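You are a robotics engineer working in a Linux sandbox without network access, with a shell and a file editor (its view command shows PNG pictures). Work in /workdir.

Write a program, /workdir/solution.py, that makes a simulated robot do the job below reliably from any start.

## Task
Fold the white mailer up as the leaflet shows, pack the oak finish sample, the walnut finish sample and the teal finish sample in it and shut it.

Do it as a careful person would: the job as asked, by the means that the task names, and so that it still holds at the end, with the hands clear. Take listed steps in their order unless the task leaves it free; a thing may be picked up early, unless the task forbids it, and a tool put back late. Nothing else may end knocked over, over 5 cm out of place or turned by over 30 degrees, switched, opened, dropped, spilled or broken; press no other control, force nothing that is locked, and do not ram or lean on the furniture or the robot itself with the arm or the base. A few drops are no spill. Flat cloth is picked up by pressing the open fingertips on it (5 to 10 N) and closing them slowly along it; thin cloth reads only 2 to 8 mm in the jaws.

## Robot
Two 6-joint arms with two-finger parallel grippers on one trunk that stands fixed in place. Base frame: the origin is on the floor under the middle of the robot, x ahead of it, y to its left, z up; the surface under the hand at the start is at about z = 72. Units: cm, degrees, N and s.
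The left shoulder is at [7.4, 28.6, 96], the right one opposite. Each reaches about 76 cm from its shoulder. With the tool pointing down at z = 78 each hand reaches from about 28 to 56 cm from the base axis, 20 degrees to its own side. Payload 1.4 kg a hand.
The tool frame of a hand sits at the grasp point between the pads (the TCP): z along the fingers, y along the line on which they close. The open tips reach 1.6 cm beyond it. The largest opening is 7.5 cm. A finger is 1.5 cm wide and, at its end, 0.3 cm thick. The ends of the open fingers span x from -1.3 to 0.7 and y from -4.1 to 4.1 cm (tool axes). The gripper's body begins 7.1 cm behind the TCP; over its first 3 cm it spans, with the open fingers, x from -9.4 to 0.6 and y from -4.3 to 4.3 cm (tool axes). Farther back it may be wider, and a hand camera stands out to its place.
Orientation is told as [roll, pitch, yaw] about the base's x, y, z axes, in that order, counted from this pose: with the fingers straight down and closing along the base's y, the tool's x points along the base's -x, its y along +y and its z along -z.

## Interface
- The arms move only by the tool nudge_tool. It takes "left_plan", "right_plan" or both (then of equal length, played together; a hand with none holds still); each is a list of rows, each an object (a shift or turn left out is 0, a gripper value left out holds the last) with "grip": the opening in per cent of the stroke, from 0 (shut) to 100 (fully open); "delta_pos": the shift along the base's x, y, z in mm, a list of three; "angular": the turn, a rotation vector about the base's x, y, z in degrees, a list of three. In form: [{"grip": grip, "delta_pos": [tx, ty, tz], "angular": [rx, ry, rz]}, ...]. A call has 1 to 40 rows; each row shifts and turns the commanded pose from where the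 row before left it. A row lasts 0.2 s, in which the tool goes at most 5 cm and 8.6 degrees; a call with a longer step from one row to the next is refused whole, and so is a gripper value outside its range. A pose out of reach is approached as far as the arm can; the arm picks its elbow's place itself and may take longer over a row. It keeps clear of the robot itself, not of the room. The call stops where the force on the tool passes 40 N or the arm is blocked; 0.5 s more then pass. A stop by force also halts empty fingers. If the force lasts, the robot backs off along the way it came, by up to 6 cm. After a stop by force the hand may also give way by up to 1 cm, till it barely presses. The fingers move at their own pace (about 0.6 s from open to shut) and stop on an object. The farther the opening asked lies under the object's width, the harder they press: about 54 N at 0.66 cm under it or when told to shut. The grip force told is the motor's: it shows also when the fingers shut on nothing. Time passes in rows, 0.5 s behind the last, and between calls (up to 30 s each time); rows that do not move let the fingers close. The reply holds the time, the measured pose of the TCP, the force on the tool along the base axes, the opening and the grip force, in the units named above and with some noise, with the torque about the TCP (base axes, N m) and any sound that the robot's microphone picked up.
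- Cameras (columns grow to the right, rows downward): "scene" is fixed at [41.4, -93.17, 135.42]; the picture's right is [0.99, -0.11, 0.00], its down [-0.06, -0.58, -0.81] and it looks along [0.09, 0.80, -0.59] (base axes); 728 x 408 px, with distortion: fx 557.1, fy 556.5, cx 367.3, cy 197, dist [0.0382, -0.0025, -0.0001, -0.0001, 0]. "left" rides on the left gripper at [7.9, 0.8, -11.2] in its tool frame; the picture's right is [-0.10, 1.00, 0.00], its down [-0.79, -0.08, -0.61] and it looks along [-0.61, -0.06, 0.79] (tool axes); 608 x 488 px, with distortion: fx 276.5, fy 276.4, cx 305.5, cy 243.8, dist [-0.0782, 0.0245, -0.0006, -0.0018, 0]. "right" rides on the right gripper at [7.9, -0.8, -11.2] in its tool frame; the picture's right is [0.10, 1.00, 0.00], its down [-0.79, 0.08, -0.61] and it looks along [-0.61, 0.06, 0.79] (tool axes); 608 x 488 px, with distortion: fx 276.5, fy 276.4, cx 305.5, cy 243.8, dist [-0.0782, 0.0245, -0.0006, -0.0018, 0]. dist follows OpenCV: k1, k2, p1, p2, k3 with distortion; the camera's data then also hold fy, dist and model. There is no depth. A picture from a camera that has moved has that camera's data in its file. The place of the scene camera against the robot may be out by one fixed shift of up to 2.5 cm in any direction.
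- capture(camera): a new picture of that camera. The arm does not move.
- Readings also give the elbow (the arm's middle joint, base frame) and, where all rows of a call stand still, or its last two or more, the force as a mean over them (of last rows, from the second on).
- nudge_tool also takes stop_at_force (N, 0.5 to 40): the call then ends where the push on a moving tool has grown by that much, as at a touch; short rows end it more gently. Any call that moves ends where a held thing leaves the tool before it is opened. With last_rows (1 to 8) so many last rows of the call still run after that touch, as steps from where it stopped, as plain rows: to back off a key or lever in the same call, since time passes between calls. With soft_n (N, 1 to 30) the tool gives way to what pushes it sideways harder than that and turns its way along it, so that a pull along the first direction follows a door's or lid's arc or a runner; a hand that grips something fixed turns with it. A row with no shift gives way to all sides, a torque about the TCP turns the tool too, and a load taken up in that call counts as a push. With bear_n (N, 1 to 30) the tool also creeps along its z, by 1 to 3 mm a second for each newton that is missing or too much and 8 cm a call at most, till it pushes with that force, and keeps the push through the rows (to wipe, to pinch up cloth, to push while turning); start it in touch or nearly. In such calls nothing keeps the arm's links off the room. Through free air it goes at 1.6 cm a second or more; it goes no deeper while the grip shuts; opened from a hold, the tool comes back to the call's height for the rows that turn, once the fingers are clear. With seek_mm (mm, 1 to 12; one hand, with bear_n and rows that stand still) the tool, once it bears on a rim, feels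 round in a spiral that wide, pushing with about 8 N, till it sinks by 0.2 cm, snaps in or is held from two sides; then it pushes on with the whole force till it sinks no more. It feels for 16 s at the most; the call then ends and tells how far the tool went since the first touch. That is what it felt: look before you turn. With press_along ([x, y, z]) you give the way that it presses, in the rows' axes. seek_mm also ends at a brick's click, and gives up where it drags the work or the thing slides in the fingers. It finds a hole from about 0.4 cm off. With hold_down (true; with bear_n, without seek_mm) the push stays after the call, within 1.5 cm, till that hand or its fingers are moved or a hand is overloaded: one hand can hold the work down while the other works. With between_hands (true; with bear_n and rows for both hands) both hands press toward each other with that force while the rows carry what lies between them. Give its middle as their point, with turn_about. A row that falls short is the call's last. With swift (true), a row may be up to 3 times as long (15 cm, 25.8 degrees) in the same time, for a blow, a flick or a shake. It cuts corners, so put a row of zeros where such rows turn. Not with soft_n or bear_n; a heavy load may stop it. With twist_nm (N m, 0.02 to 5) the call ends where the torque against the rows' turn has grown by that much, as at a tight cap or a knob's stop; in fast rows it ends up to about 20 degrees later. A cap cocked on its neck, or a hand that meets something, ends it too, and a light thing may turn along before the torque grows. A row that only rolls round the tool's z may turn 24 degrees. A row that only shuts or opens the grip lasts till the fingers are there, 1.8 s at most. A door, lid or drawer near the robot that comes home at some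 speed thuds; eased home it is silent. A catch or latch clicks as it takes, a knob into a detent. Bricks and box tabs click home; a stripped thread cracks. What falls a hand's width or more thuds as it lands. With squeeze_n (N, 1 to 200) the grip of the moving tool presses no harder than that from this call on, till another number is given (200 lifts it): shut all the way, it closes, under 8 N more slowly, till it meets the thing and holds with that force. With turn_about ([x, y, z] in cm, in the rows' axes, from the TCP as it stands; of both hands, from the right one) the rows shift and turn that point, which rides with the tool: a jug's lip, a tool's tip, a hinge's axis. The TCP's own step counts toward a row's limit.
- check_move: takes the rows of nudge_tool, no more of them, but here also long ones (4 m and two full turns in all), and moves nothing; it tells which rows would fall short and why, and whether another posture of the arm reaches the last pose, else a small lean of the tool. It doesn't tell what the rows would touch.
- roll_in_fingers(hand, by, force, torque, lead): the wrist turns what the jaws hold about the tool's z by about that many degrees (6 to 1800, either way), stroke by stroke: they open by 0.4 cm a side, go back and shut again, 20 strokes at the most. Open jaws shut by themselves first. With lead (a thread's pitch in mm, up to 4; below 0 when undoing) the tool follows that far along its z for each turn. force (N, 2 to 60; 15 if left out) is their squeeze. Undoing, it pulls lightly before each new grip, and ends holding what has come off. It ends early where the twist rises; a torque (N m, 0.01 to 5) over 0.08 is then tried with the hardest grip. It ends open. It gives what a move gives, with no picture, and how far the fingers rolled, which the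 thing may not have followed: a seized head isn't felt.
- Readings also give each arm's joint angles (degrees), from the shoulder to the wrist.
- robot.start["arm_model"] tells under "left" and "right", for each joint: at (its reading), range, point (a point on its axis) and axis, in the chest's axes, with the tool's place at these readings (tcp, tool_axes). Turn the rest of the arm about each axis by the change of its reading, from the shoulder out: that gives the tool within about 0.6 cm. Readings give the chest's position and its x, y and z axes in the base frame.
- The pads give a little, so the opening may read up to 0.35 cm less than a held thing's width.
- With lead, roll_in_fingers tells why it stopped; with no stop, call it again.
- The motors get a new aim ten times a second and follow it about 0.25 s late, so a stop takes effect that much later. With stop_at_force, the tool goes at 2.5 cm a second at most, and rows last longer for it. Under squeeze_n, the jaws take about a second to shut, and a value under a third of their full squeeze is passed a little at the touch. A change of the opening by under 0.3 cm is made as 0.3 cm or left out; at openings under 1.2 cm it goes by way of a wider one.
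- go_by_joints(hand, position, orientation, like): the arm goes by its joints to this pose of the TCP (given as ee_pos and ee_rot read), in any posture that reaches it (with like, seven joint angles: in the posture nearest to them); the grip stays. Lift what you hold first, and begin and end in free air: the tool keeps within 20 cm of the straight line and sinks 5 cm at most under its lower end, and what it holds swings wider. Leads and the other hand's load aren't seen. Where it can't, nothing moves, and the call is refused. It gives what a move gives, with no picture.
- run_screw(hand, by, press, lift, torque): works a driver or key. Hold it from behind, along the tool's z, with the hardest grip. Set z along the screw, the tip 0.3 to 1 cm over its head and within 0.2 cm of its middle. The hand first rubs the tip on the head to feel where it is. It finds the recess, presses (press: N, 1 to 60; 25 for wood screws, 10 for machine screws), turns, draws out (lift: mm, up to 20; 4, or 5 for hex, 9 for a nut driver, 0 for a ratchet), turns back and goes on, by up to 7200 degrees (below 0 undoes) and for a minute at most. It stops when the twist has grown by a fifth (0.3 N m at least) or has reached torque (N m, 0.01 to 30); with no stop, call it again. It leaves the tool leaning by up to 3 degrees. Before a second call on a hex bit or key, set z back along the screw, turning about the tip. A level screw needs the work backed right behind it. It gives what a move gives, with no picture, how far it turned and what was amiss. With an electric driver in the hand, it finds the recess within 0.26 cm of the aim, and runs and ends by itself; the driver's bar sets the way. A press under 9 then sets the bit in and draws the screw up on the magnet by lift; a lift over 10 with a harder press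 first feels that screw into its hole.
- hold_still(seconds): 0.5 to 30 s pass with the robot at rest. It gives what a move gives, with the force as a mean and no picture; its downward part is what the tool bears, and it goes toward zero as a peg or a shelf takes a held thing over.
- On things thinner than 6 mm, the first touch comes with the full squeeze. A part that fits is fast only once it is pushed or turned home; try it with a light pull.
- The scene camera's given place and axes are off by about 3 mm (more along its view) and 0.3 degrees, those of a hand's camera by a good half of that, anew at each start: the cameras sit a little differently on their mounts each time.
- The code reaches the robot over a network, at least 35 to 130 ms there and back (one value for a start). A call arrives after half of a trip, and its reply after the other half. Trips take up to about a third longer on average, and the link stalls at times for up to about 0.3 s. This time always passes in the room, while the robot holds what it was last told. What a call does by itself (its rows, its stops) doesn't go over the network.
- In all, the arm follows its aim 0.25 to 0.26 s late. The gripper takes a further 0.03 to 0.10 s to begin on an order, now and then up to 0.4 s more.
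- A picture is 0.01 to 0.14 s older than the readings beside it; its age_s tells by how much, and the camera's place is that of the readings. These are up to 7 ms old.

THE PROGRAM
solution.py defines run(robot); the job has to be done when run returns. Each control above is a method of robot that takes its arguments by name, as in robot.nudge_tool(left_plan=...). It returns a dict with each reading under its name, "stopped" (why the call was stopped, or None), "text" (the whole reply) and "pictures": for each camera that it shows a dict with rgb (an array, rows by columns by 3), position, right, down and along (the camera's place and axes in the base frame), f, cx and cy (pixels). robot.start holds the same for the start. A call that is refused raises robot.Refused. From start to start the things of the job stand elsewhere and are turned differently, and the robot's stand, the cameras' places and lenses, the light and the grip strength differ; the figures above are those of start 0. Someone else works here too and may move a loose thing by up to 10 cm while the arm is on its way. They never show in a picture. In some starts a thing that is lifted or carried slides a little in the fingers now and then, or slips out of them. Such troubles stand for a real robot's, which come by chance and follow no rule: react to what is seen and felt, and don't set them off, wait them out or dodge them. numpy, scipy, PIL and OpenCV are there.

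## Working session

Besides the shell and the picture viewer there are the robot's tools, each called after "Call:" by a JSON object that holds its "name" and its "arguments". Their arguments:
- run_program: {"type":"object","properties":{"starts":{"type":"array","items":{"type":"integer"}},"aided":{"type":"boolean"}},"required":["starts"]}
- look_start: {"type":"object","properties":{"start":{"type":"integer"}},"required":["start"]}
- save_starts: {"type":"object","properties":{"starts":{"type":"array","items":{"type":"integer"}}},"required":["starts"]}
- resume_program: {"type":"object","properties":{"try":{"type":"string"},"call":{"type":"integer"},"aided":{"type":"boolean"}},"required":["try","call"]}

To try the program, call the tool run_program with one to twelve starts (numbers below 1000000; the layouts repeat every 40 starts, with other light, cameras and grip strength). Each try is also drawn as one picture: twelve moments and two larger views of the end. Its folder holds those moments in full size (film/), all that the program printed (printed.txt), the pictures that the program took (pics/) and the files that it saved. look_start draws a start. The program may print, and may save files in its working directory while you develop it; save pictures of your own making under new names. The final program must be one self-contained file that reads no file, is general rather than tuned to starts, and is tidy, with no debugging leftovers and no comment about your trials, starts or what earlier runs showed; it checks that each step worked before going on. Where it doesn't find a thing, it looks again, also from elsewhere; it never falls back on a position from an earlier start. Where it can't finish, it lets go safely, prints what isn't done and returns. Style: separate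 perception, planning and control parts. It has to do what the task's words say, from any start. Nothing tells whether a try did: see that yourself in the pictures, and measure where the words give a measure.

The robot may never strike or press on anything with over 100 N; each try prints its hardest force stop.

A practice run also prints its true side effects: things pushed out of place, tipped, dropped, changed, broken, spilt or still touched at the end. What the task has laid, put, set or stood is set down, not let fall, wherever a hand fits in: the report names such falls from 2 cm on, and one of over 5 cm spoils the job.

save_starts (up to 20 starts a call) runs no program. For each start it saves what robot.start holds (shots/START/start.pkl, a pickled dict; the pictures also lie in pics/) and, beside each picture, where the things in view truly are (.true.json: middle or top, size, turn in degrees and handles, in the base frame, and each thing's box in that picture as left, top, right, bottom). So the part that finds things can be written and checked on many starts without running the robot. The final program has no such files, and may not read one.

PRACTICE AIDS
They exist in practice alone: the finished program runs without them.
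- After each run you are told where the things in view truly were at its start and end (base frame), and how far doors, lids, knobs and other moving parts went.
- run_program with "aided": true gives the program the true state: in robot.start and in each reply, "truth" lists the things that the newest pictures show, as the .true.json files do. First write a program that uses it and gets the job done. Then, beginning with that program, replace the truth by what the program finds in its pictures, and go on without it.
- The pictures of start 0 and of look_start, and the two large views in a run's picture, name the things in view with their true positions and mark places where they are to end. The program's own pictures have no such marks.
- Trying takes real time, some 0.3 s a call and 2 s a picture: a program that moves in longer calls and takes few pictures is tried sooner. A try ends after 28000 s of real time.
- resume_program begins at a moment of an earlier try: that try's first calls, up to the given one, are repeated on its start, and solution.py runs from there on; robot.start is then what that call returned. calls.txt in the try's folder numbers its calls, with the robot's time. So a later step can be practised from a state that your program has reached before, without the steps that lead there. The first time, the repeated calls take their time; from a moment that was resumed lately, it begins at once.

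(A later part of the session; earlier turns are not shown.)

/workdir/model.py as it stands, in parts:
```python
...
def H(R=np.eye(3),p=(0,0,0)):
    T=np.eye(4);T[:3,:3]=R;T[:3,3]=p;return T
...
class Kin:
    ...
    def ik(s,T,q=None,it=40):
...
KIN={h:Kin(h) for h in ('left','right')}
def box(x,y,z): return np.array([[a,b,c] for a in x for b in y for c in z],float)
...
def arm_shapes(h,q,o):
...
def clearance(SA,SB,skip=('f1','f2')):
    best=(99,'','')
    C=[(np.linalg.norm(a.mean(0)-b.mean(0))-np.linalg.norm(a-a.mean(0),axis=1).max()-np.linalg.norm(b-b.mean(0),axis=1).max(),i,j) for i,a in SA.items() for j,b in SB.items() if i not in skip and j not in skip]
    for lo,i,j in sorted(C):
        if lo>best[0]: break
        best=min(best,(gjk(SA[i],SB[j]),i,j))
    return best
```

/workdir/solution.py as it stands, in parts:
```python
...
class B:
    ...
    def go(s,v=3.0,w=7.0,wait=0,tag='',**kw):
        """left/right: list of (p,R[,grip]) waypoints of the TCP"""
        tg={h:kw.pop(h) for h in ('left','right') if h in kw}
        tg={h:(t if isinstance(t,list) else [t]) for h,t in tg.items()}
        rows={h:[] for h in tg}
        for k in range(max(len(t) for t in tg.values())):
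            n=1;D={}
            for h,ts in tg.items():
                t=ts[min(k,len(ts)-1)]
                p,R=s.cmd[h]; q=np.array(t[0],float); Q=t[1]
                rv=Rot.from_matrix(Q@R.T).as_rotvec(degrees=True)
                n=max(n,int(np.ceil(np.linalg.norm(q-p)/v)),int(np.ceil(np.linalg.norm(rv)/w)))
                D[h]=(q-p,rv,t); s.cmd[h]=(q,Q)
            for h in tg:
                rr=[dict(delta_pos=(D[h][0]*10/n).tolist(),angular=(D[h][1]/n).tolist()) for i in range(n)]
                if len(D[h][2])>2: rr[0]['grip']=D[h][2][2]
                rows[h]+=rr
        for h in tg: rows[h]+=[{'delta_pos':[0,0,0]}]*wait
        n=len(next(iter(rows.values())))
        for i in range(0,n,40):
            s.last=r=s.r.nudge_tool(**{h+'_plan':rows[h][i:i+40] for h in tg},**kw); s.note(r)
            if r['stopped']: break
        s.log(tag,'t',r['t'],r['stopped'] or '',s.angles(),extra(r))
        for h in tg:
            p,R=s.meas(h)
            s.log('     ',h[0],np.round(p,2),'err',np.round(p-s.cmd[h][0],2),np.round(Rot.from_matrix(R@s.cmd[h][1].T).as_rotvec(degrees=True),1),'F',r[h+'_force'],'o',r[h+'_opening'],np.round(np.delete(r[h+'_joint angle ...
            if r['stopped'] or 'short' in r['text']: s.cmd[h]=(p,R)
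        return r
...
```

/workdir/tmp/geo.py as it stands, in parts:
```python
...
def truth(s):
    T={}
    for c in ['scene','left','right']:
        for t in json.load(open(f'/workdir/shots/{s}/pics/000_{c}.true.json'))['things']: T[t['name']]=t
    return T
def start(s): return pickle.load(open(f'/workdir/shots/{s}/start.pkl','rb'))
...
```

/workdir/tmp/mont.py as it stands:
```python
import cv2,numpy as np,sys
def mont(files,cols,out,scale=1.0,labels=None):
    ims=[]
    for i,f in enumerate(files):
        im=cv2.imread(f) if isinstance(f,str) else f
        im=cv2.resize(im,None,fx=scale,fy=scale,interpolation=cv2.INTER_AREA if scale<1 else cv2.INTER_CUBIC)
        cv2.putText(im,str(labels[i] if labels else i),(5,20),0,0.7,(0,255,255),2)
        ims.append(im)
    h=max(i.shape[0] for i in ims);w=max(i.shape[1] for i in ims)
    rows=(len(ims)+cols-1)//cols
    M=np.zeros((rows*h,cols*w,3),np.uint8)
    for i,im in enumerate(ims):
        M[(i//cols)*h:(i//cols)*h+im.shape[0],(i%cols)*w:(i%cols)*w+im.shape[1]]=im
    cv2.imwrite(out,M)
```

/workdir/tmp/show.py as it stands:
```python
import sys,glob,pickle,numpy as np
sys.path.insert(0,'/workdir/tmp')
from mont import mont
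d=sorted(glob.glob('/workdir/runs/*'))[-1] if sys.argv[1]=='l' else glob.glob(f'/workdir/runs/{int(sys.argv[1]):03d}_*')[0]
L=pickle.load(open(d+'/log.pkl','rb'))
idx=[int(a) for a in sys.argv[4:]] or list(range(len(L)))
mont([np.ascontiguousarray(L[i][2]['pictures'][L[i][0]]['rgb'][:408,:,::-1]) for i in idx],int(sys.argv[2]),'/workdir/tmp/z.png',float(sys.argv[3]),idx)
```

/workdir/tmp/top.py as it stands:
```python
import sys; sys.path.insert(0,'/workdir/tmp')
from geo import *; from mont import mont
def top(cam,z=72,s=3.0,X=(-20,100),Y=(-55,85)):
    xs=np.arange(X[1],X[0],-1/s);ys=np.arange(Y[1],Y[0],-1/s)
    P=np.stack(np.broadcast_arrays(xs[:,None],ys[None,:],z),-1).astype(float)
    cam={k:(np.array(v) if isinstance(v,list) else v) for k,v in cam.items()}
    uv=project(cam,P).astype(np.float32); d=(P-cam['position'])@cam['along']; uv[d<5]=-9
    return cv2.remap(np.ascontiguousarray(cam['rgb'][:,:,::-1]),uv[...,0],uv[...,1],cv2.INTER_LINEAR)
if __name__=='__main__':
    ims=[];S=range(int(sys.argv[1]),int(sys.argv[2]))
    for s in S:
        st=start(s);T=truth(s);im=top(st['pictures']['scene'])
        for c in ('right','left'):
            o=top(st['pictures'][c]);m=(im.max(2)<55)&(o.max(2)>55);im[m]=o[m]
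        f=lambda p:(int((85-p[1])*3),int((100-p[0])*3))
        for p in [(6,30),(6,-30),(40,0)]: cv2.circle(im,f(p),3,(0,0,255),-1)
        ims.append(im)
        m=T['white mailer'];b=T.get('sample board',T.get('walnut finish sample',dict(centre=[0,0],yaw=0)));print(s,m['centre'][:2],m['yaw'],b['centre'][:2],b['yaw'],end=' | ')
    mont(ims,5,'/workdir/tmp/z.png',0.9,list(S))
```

View /workdir/tmp/top0.png

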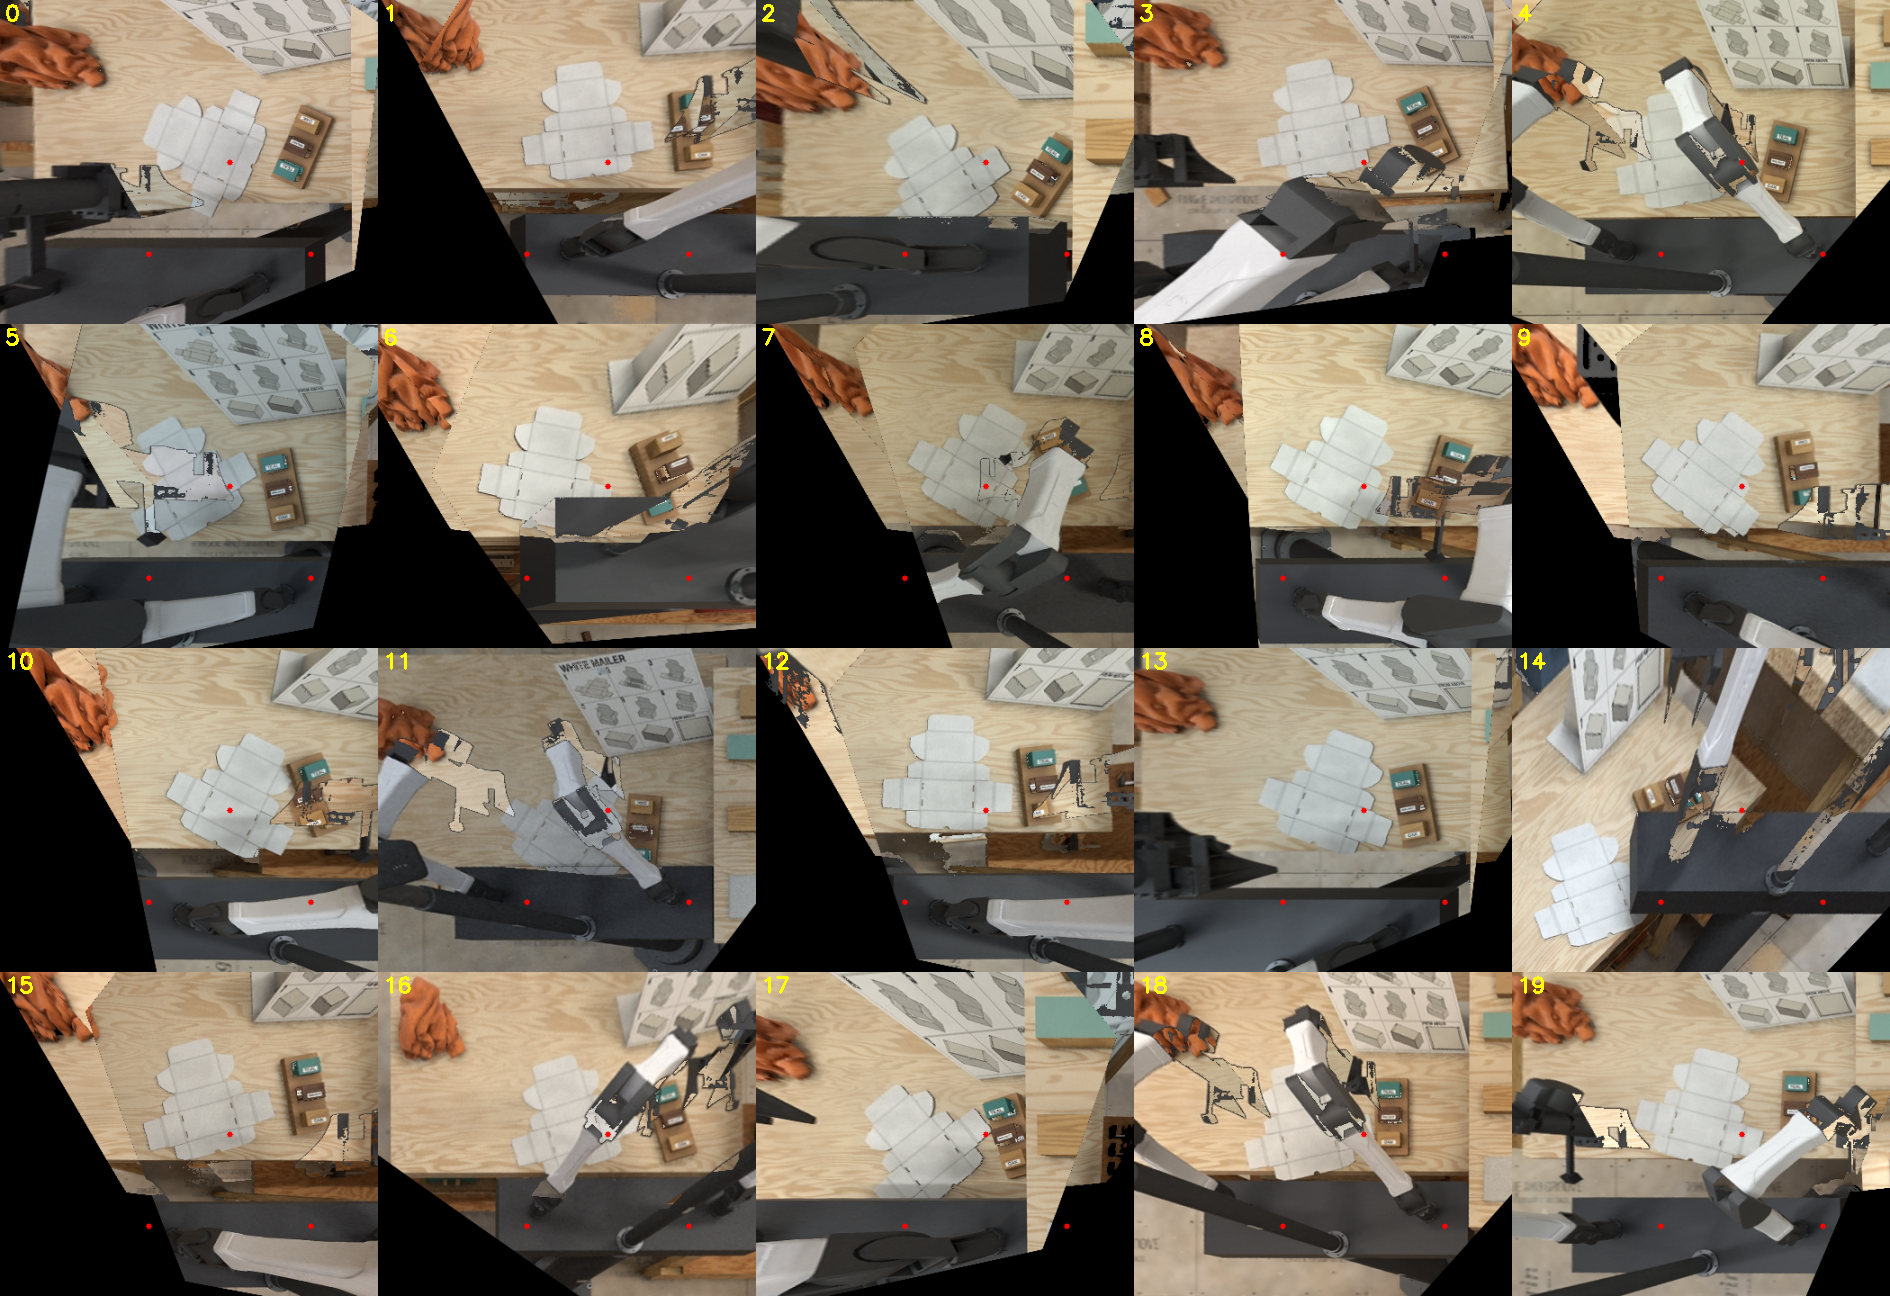

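View /workdir/tmp/top1.png

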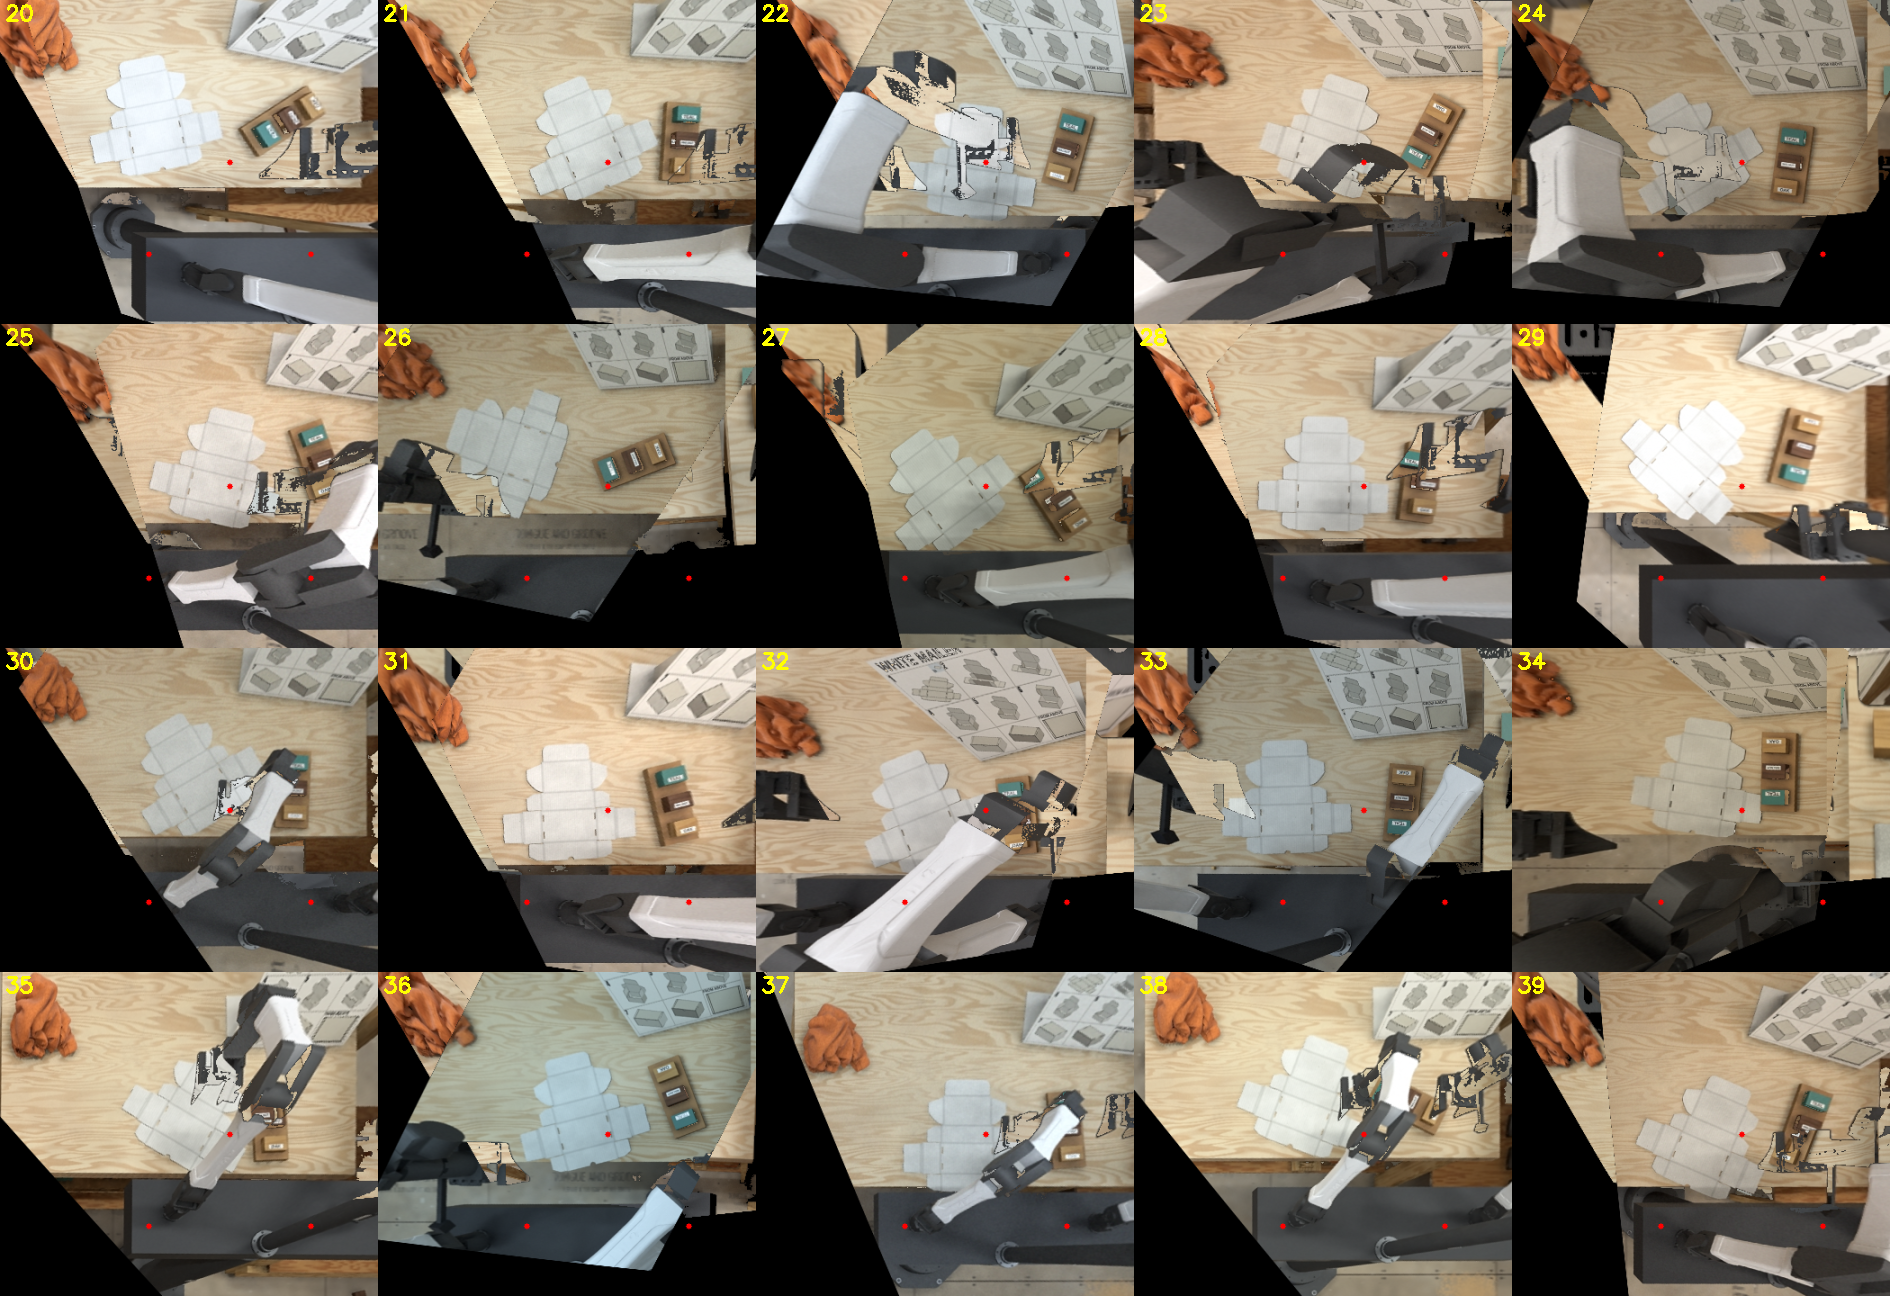

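```bash
cd /workdir
cat > lib1.py <<'E'
import numpy as np, time, pickle
from scipy.spatial.transform import Rotation as Rot
R0=np.diag([-1.,1,-1])
def rmat(rpy): return Rot.from_euler('xyz',rpy,degrees=True).as_matrix()@R0
def unit(v): v=np.array(v,float); return v/np.linalg.norm(v)
def rot(ax,deg): return Rot.from_rotvec(unit(ax)*deg,degrees=True).as_matrix()
def ori(yaw,lx=0,ly=0): return Rot.from_rotvec([-ly,lx,0],degrees=True).as_matrix()@rmat([0,0,yaw])
def cs(a): return np.cos(np.radians(a)),np.sin(np.radians(a))
def extra(r):
    return ' | '.join(l for l in r['text'].split('\n') if not l.startswith(('t:','left_','right_','chest','left joints allow','right joints allow')))
def at(tip,R,g=0,side=None):
    """tip: place of the fingertip(s); side: direction (box frame) of the finger whose pad end is meant"""
    off=np.array([0,0,1.6])
    if side is not None: off[1]=np.sign(R[:,1]@np.array(side,float))*g/2
    return (np.array(tip,float)-R@off,R,g)
class B:
    def __init__(s,robot):
        s.r=robot; s.last=robot.start; s.pics=[]; s.T={}
        s.cmd={h:s.meas(h) for h in ('left','right')}; s.g={h:s.last[h+'_opening'] for h in s.cmd}
        s.note(robot.start); s.sync()
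    def sync(s):
        m=s.T.get('white mailer')
        if m: s.o=np.array(list(m['centre'][:2])+[72.0]); s.Q=rot([0,0,1],m['yaw']+90)
    def meas(s,h): return np.array(s.last[h+'_ee_pos']),rmat(s.last[h+'_ee_rot'])
    def log(s,*a): print(*a,file=open('log.txt','a'))
    def note(s,r):
        s.now={}
        for t in r.get('truth',[]): s.T[t['name']]=t; s.now[t['name']]=t
    def ang(s,n): return s.T.get('white mailer '+n,{}).get('now',np.nan)
    def angles(s):
        m=s.now.get('white mailer',{})
        return f"M{m.get('centre')},{m.get('yaw')},t{m.get('tilt')} "+' '.join(''.join(w[0] for w in n.split()[2:])+'=%.0f'%t['now'] for n,t in sorted(s.now.items()) if 'now' in t and abs(t['now'])>=0.5)
    def cap(s,*cs):
        for c in cs:
            r=s.r.capture(camera=c); s.note(r); s.pics.append((c,s.last,r))
            s.log('   pic',len(s.pics)-1,c,s.angles())
    def here(s,h,d=(0,0,0),g=None):
        p,R=s.cmd[h]; return (s.Q.T@(p-s.o)+d,s.Q.T@R,s.g[h] if g is None else g)
    def go(s,tag='',v=3.5,w=8.0,wait=0,world=False,**kw):
        tg={h:kw.pop(k) for h,k in (('left','L'),('right','R')) if k in kw}
        tg={h:(t if isinstance(t,list) else [t]) for h,t in tg.items()}
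        rows={h:[] for h in tg}
        for k in range(max(len(t) for t in tg.values())):
            n=1;D={}
            for h,ts in tg.items():
                q,Q,g=ts[min(k,len(ts)-1)]
                if not world: q,Q=s.o+s.Q@q,s.Q@Q
                p,R=s.cmd[h]
                rv=Rot.from_matrix(Q@R.T).as_rotvec(degrees=True)
                n=max(n,int(np.ceil(np.linalg.norm(q-p)/v)),int(np.ceil(np.linalg.norm(rv)/w)))
                D[h]=(q-p,rv,s.g[h],g); s.cmd[h]=(q,Q); s.g[h]=g
            for h in tg:
                d,rv,g0,g=D[h]
                rows[h]+=[dict(delta_pos=(d*10/n).tolist(),angular=(rv/n).tolist(),grip=float(np.clip((g0+(g-g0)*(i+1)/n)/0.075,0,100))) for i in range(n)]
        for h in tg: rows[h]+=[{'delta_pos':[0,0,0]}]*wait
        n=len(next(iter(rows.values())))
        s.r.tag=tag
        for i in range(0,n,40):
            s.last=r=s.r.nudge_tool(**{h+'_plan':rows[h][i:i+40] for h in tg},**kw); s.note(r)
            if r['stopped']: break
        s.log(tag,'t',r['t'],r['stopped'] or '',s.angles(),extra(r))
        for h in tg:
            p,R=s.meas(h)
            s.log('     ',h[0],np.round(s.Q.T@(p+R[:,2]*1.6-s.o),1),'e',np.round(s.Q.T@(p-s.cmd[h][0]),1),'F',r[h+'_force'],'o',r[h+'_opening'],r[h+'_finger_force'])
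            if r['stopped'] or 'short' in r['text']: s.cmd[h]=(p,R)
        return r
    def save(s): pickle.dump(s.pics,open('log.pkl','wb'))
def run(robot):
    b=B(robot)
    try: main(b)
    finally: b.save()
E
cat > fake.py <<'E'
"""offline check: python fake.py START [x y]"""
import sys,pickle,numpy as np,os
sys.path.insert(0,'/workdir/tmp')
import model as M; from geo import truth,start
from scipy.spatial.transform import Rotation as Rot
PLAT=dict(p=M.box((-20,15),(-36,36),(79,85.3)))
class Fake:
    class Refused(Exception): pass
    fake=True
    def __init__(s,st,T):
        s.start=dict(st,truth=list(T.values())); s.T=T; s.tag=''; s.t=0
        s.P={h:M.H(M.rmat(st[h+'_ee_rot']),st[h+'_ee_pos']) for h in M.KIN}; s.q={h:np.delete(st[h+'_joint angles'],2) for h in M.KIN}; s.o={h:7.5 for h in M.KIN}; s.hist=[]
    def reply(s):
        r=dict(t=round(s.t,1),stopped=None,text='',truth=list(s.T.values()),pictures={})
        for h in M.KIN:
            r.update({h+'_ee_pos':s.P[h][:3,3].copy(),h+'_ee_rot':Rot.from_matrix(s.P[h][:3,:3]@M.R0).as_euler('xyz',degrees=True),h+'_force':[0,0,0],h+'_opening':s.o[h],h+'_finger_force':0})
        return r
    def capture(s,camera): return s.reply()
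    def hold_still(s,seconds): return s.reply()
    def nudge_tool(s,left_plan=None,right_plan=None,**kw):
        pl={h:p for h,p in (('left',left_plan),('right',right_plan)) if p}; n=len(next(iter(pl.values()))); s.t+=0.2*n+0.6
        cl=(99,);pc=(99,);err=0;low=(99,);lim={h:99 for h in pl}
        for i in range(n):
            for h,p in pl.items():
                r=p[i];T=s.P[h];T[:3,3]+=np.array(r.get('delta_pos',[0,0,0]))/10;T[:3,:3]=Rot.from_rotvec(r.get('angular',[0,0,0]),degrees=True).as_matrix()@T[:3,:3]
                if 'grip' in r: s.o[h]=r['grip']*0.075
                s.q[h],e=M.KIN[h].ik(T,s.q[h]);err=max(err,e);lim[h]=min(lim[h],np.abs(s.q[h][:,None]-M.KIN[h].lim).min())
            if i%2==0 or i==n-1:
                S={h:M.arm_shapes(h,s.q[h],s.o[h]) for h in M.KIN}
                cl=min(cl,M.clearance(S['left'],S['right'],skip=()))
                for h in pl:
                    pc=min(pc,M.clearance({k:v for k,v in S[h].items() if k not in('upper','elbow')},PLAT,skip=()))
                    low=min(low,min((v[:,2].min()-72,k) for k,v in S[h].items() if k not in('f1','f2')))
        s.hist.append((s.tag,{h:M.arm_shapes(h,s.q[h],s.o[h]) for h in M.KIN}))
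        bad=err>0.1 or cl[0]<1.5 or pc[0]<2 or low[0]<2
        if bad or VERB: print('!!' if bad else '  ',s.tag,'ik%.1f'%err,'arms %.1f %s %s'%cl,'plat %.1f %s'%pc[:2],'low %.1f %s'%low,*[f'{h[0]}{np.round(s.q[h]).astype(int)} lim{lim[h]:.0f}' for h in pl])
        return s.reply()
VERB='-v' in sys.argv
if __name__=='__main__':
    a=[x for x in sys.argv[1:] if x!='-v'];T=truth(int(a[0]))
    if len(a)>1: T['white mailer'].update(centre=[float(a[1]),float(a[2]),72.1],yaw=-90)
    f=Fake(start(int(a[0])),T);g={};exec(open('/workdir/solution.py').read(),g);os.chdir('/tmp');g['run'](f);print('time',round(f.t))
    pickle.dump(f.hist,open('/workdir/tmp/hist.pkl','wb'))
E
cat > e2.py <<'E'
def main(b):
    fake=hasattr(b.r,'fake')
    b.go('park',R=at([0,-25,18],ori(45)))
    b.go('above',L=at([0,2,8],ori(0)))
    b.go('press',L=at([0,2,-2],ori(0)))
    d=40-b.o[0]
    b.go('drag',L=at([d,2,-2],ori(0)),v=1.5)
    b.go('up',L=at([d,2,8],ori(0)))
    if fake: b.T['white mailer']['centre'][0]=40
    b.cap('scene');b.sync()
    HL=ori(0,5,30)
    b.go('hold',L=[at([3,6,4],HL),at([3,6,-3.5],HL)])
    b.sync()
    P=ori(90,-10,-10);X=[-1,0,0]
    b.go('pre',R=[at([-13.3,-10,10],P,7.5,X),at([-13.3,-3,3],P,7.5,X)])
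    for k in range(3):
        b.go('down',R=[at([-13.3,-3,1],P,7.5,X),at([-13.3,-3,-0.3],P,7.5,X)])
        b.go('push',R=at([-10.4,-3,-0.3],P,7.5,X),v=1)
        b.go('rise',R=[at([-10.2,-3,2],P,7.5,X),at([-8.5,-3,4],P,7.5,X)])
        b.cap('right')
        if b.ang('front wall')>15 or fake: break
        b.go('back',R=at([-13.3,-3,4],P,7.5,X))
    b.go('f90',R=at([-5.6,-3,4],ori(90,-10,-25),7.5,X))
    b.go('rel',R=[at([-11,-3,4],ori(90,-10,-25),7.5,X),at([-11,-3,9],ori(90,-10,-25),7.5,X)])
    P=ori(0,-35,-20)
    b.go('pre2',R=[at([-12,-3,9],P),at([-11,-3,2],P)])
    for a in (110,130,150,165,180):
        c,s=cs(a)
        b.go('f%d'%a,R=[at([-5.65,-3,4],P),at([-5.65-4.5*c,-3,0.45+4.5*s],P)],v=2)
        b.cap('right')
        b.go('rel',R=[at([-5.65,-3,4],P),at([-10,-3,3],P)])
    b.cap('right','scene')
E
cat > mk.sh <<'E'
#!/bin/bash
cd /workdir; e=$1; shift; cat lib1.py $e.py > solution.py; python fake.py "$@"
E
chmod +x mk.sh; ./mk.sh e2 37 -v
```

```text
   park ik0.0 arms 3.6 m5 m5 plat 16.0 f1 low 23.3 upper r[ 29  12 106  62  90 -16] lim12
   above ik0.0 arms 4.6 m5 m5 plat 8.6 cam low 15.9 root l[ 36  29 108  44  90  36] lim26
   press ik0.0 arms 12.1 m5 rail plat 5.1 cam low 5.9 root l[ 36  43 112  25  90  36] lim51
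   drag ik0.0 arms 13.1 m4 rail plat 6.4 cam low 5.9 root l[29 55 86 39 90 29] lim49
   up ik0.0 arms 13.2 m4 m5 plat 14.0 cam low 9.2 root l[29 44 82 54 90 29] lim34
!! hold ik0.0 arms 17.0 m4 m5 plat 16.0 cam low 1.1 rail l[10 62 86 32 60 11] lim39
   pre ik0.0 arms 7.2 cam root plat 8.1 root low 10.2 root r[ 59  40 100  26  93 -31] lim31
   down ik0.0 arms 5.8 cam root plat 8.1 root low 6.9 root r[ 59  45 101  21  93 -31] lim65
   push ik0.0 arms 5.7 cam root plat 9.0 root low 6.9 root r[ 56  47  96  23  93 -35] lim65
   rise ik0.0 arms 6.4 cam root plat 11.1 root low 9.2 root r[ 54  44  91  32  92 -37] lim56
   f90 ik0.0 arms 8.6 rail f2 plat 14.2 root low 10.4 root r[ 46  39 102  14  80 -41] lim65
   rel ik0.0 arms 9.6 rail f2 plat 10.5 root low 10.4 root r[ 52  26 109  18  83 -36] lim62
!! pre2 ik0.0 arms 12.3 cam f1 plat 0.0 cam low 4.4 cam r[ 59  32 134 -22 109  53] lim41
!! f110 ik0.0 arms 11.7 rail f1 plat 0.1 cam low 5.0 cam r[ 50  32 123 -13 103  46] lim44
!! rel ik0.0 arms 12.7 rail f1 plat 0.0 cam low 5.4 cam r[ 58  30 132 -19 108  52] lim43
!! f130 ik0.0 arms 11.0 rail f1 plat 0.3 cam low 5.7 cam r[ 48  34 121 -14 102  44] lim45
!! rel ik0.0 arms 12.7 rail f1 plat 0.0 cam low 5.4 cam r[ 58  30 132 -19 108  52] lim43
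!! f150 ik0.0 arms 10.7 rail f1 plat 0.3 cam low 5.1 cam r[ 47  37 120 -16 101  43] lim45
!! rel ik0.0 arms 11.6 rail f1 plat 0.0 cam low 5.4 cam r[ 58  30 132 -19 108  52] lim43
!! f165 ik0.0 arms 10.4 f2 f1 plat 0.3 cam low 4.0 cam r[ 47  40 119 -17 101  43] lim45
!! rel ik0.0 arms 11.5 rail f1 plat 0.0 cam low 5.2 cam r[ 58  30 132 -19 108  52] lim43
!! f180 ik0.0 arms 10.0 f2 f1 plat 0.3 cam low 2.8 cam r[ 47  42 118 -19 101  43] lim45
!! rel ik0.0 arms 11.4 f2 f1 plat 0.0 cam low 4.6 cam r[ 58  30 132 -19 108  52] lim43
time 36
```

```bash
cd /workdir; python - <<'E'
s=open('fake.py').read()
s=s.replace("s.q[h],e=M.KIN[h].ik(T,s.q[h])","T=T.copy();T[2,3]+=max(0,72-min(M.ap(T,[0,g*s.o[h]/2,1.6])[2] for g in(1,-1)));s.q[h],e=M.KIN[h].ik(T,s.q[h])")
open('fake.py','w').write(s)
s=open('e2.py').read()
s=s.replace("P=ori(0,-35,-20)","P=ori(90,-35,-25)")
open('e2.py','w').write(s)
E
./mk.sh e2 37
```

```text
time 35
```

Call:
{"name": "run_program", "arguments": {"starts": [37], "aided": true}}

```text
start 37: the program ran to its end; ended at 32 s after 32 calls; force stops 0; side effects: sample mailer is still touched; picture: runs/013_start37/film.png
truly, at the start (base frame, cm): white mailer middle [30.8, 7.1, 72.1], turned -90.0 degrees; oak finish sample middle [32.1, -29.6, 74.2], turned -86.0 degrees; white mailer inside top [31.2, 7.1, 72.3], turned -90.0 degrees; walnut finish sample middle [41.1, -28.9, 74.2], turned -86.0 degrees; teal finish sample middle [50.1, -28.2, 74.2], turned -86.0 degrees; white mailer front wall middle [21.9, 7.2, 72.1], turned to -0.0 degrees (shut 90.0, open 0.0); white mailer right outer wall middle [30.7, -6.0, 72.1], turned to -0.0 degrees (shut 90.0, open 0.0); white mailer right front ear middle [21.9, -4.8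, 72.1], turned to -0.0 degrees (shut 90.0, open 0.0); white mailer back wall middle [39.7, 7.1, 72.1], turned to -0.0 degrees (shut 90.0, open 0.0); white mailer right wall top middle [30.7, -9.6, 72.1], turned to 0.0 degrees (shut 90.0, open 0.0); white mailer right back ear middle [39.5, -4.9, 72.1], turned to 0.0 degrees (shut 90.0, open 0.0); white mailer left front ear middle [22.1, 19.2, 72.1], turned to -0.0 degrees (shut 90.0, open 0.0); white mailer left outer wall middle [30.8, 20.2, 72.1], turned to -0.0 degrees (shut 90.0, open 0.0); white mailer right inner wall middle [30.6, -13.1, 72.1], turned to 0.0 degrees (shut 90.0, open 0.0); white mailer left back ear middle [39.6, 19.1, 72.1], turned to 0.0 degrees (shut 90.0, open 0.0); sample board middle [41.1, -28.9, 72.7], turned -86.0 degrees
truly, at the end (base frame, cm): white mailer middle [35.5, 6.9, 72.1], turned -90.0 degrees; oak finish sample middle [32.1, -29.6, 74.2], turned -86.0 degrees; white mailer inside top [35.9, 6.9, 72.3], turned -90.0 degrees; walnut finish sample middle [41.1, -28.9, 74.2], turned -86.0 degrees; teal finish sample middle [50.1, -28.2, 74.2], turned -86.0 degrees; white mailer front wall middle [26.6, 6.8, 72.2], turned to 0.0 degrees (shut 90.0, open 0.0); white mailer left outer wall middle [35.4, 20.0, 72.2], turned to 0.0 degrees (shut 90.0, open 0.0); white mailer left back ear middle [44.1, 18.9, 72.2], turned to 0.0 degrees (shut 90.0, open 0.0); white mailer right front ear middle [26.8, -5.2, 72.2], turned to 0.0 degrees (shut 90.0, open 0.0); white mailer back wall middle [44.4, 6.9, 72.1], turned to 0.0 degrees (shut 90.0, open 0.0); white mailer left wall top middle [35.3, 23.6, 72.2], turned to -0.0 degrees (shut 90.0, open 0.0); white mailer right outer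 wall middle [35.6, -6.2, 72.2], turned to 0.0 degrees (shut 90.0, open 0.0); white mailer left front ear middle [26.6, 18.8, 72.2], turned to 0.0 degrees (shut 90.0, open 0.0); white mailer left inner wall middle [35.3, 27.1, 72.2], turned to 0.0 degrees (shut 90.0, open 0.0); white mailer left lid wing middle [53.0, 18.1, 72.2], turned to 0.0 degrees (shut 90.0, open 0.0); white mailer right wall top middle [35.6, -9.8, 72.2], turned to 0.0 degrees (shut 90.0, open 0.0)
truly, parts that move: white mailer front wall turns from 90 (shut) to 0 (open) degrees: -0 at the start, -0 to -0 on the way, 0 at the end; white mailer right outer wall turns from 90 (shut) to 0 (open) degrees: -0 at the start, -0 to -0 on the way, 0 at the end; white mailer right front ear turns from 90 (shut) to 0 (open) degrees: -0 at the start, -0 to -0 on the way, 0 at the end; white mailer back wall turns from 90 (shut) to 0 (open) degrees: -0 at the start, -0 to -0 on the way, 0 at the end; white mailer right wall top turns from 90 (shut) to 0 (open) degrees: 0 at the start, 0 to 0 on the way, 0 at the end; white mailer right back ear turns from 90 (shut) to 0 (open) degrees: 0 at the start, 0 to 0 on the way, 0 at the end; white mailer left front ear turns from 90 (shut) to 0 (open) degrees: -0 at the start, -0 to -0 on the way, 0 at the end; white mailer left outer wall turns from 90 (shut) to 0 (open) degrees: -0 at the start, -0 to -0 on the way, 0 at the end
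```

```bash
cd /workdir; cat > lg.sh <<'E'
#!/bin/bash
d=$(ls -d /workdir/runs/* | tail -1); cut -c1-${2:-230} $d/log.txt | tail -n +${1:-1}
E
chmod +x lg.sh; ./lg.sh | head -44; python tmp/show.py l 3 0.7 0 1 2 3 4 10
```

```text
park t 1.8  M[30.8, 7.1, 72.1],-90.0,t0  
      r [ -0.  -24.8  18.3] e [-0.   0.2  0.2] F [0.3, 0.8, 0.3] o 0.0 35.3
above t 3.1  M[30.8, 7.1, 72.1],-90.0,t0  
      l [-0.1  1.8  8. ] e [-0.1 -0.2  0. ] F [0.3, -0.5, 0.9] o 0.0 38.5
press t 4.3  M[30.8, 7.1, 72.1],-90.0,t0  
      l [0.2 1.7 0.2] e [ 0.2 -0.2  2.2] F [-2.1, 1.3, 14.7] o 0.0 38.2
drag t 6.2  M[34.4, 7.5, 72.1],-93.0,t0  
      l [5.  2.5 0. ] e [-3.9  0.4  2. ] F [-4.2, 1.4, 10.4] o 0.0 39.4
up t 7.4  M[34.8, 7.5, 72.2],-93.0,t0  
      l [9.  1.8 7.8] e [-0.2 -0.2 -0.2] F [-1.3, 0.3, -1.1] o 0.0 38.4
   pic 0 scene M[34.8, 7.5, 72.2],-93.0,t0 
hold t 9.7  M[34.8, 7.3, 72.1],-93.0,t0  
      l [3.  5.9 0.2] e [-0.  -0.   3.7] F [-0.3, 5.4, 15.3] o 0.0 38.5
pre t 12.0  M[34.8, 7.3, 72.1],-93.0,t0  
      r [-9.6 -3.   4.1] e [-0.   0.   0.4] F [-0.5, -1.5, 0.5] o 7.47 0.0
down t 12.9  M[34.8, 7.3, 72.1],-93.0,t0  
      r [-9.6 -2.9  1.1] e [-0.   0.2  0.8] F [-1.1, -0.9, 5.6] o 7.47 0.0
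push t 14.1  M[35.4, 6.9, 72.1],-90.0,t0  
      r [-8.3 -3.1  0.8] e [-1.5 -0.1  0.5] F [-3.3, -1.6, 3.9] o 7.51 0.9
rise t 15.1  M[35.4, 6.9, 72.1],-90.0,t0  
      r [-5.1 -3.   4.5] e [-0.3  0.  -0.2] F [-0.7, -0.2, -0.5] o 7.47 0.0
   pic 1 right M[35.4, 6.9, 72.1],-90.0,t0 
f90 t 16.1  M[35.4, 6.9, 72.1],-90.0,t0  
      r [-1.8 -3.1  4.5] e [ 0.1  0.  -0.1] F [1.5, 2.1, -0.1] o 7.47 0.0
rel t 17.4  M[35.4, 6.9, 72.1],-90.0,t0  
      r [-7.4 -3.3  9.3] e [-0.  -0.2 -0.3] F [0.2, 0.3, 0.0] o 7.47 0.1
pre2 t 18.6  M[35.4, 6.9, 72.1],-90.0,t0  right hand out of reach, approached as far as the arm can: row 3 (row 3: the arm would meet the robot's body; short by 0.3 cm and 2.0 degrees)
      r [-10.3  -3.2   9. ] e [ 0.9 -0.2  7.1] F [0.1, 1.0, -0.5] o 1.89 0.0
f110 t 20.1  M[35.4, 6.9, 72.1],-90.0,t0  
      r [-4.2 -2.9  4.9] e [-0.1  0.1  0.2] F [-1.7, -1.0, 0.5] o 0.0 38.4
   pic 2 right M[35.4, 6.9, 72.1],-90.0,t0 
rel t 21.3  M[35.4, 6.9, 72.1],-90.0,t0  right hand out of reach, approached as far as the arm can: row 3 (row 3: the arm would meet the robot's body; short by 2.2 cm and 0.0 degrees)
      r [-7.7 -2.9  3.9] e [2.3 0.1 0.9] F [0.6, -0.3, -0.4] o 0.0 38.3
f130 t 22.7  M[35.4, 6.9, 72.1],-90.0,t0  
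      r [-3.  -3.   3.9] e [-0.2 -0.   0. ] F [-0.7, 0.2, 0.4] o 0.0 38.4
   pic 3 right M[35.4, 6.9, 72.1],-90.0,t0 
rel t 23.7  M[35.4, 6.9, 72.1],-90.0,t0  right hand out of reach, approached as far as the arm can: row 2 (row 2: the arm would meet the robot's body; short by 0.4 cm and 0.0 degrees)
      r [-7.5 -3.   3.3] e [2.5 0.  0.3] F [0.0, 0.7, 0.0] o 0.0 38.5
f150 t 25.0  M[35.4, 6.9, 72.1],-90.0,t0  
      r [-1.7 -3.1  3.1] e [ 0.  -0.1  0.4] F [-0.8, -0.7, 2.4] o 0.0 38.1
   pic 4 right M[35.4, 6.9, 72.1],-90.0,t0 
rel t 26.4  M[35.4, 6.9, 72.1],-90.0,t0  right hand out of reach, approached as far as the arm can: row 4 (row 4: the arm would meet the robot's body; short by 2.3 cm and 0.0 degrees)
      r [-7.7 -3.1  3.7] e [ 2.3 -0.1  0.7] F [1.4, -1.0, 0.1] o 0.0 38.4
f165 t 28.0  M[35.4, 6.9, 72.1],-90.0,t0  Traceback (most recent call last):
  File "/workdir/tmp/show.py", line 7, in <module>
    mont([np.ascontiguousarray(L[i][2]['pictures'][L[i][0]]['rgb'][:408,:,::-1]) for i in idx],int(sys.argv[2]),'/workdir/tmp/z.png',float(sys.argv[3]),idx)
                               ~^^^
IndexError: list index out of range
```

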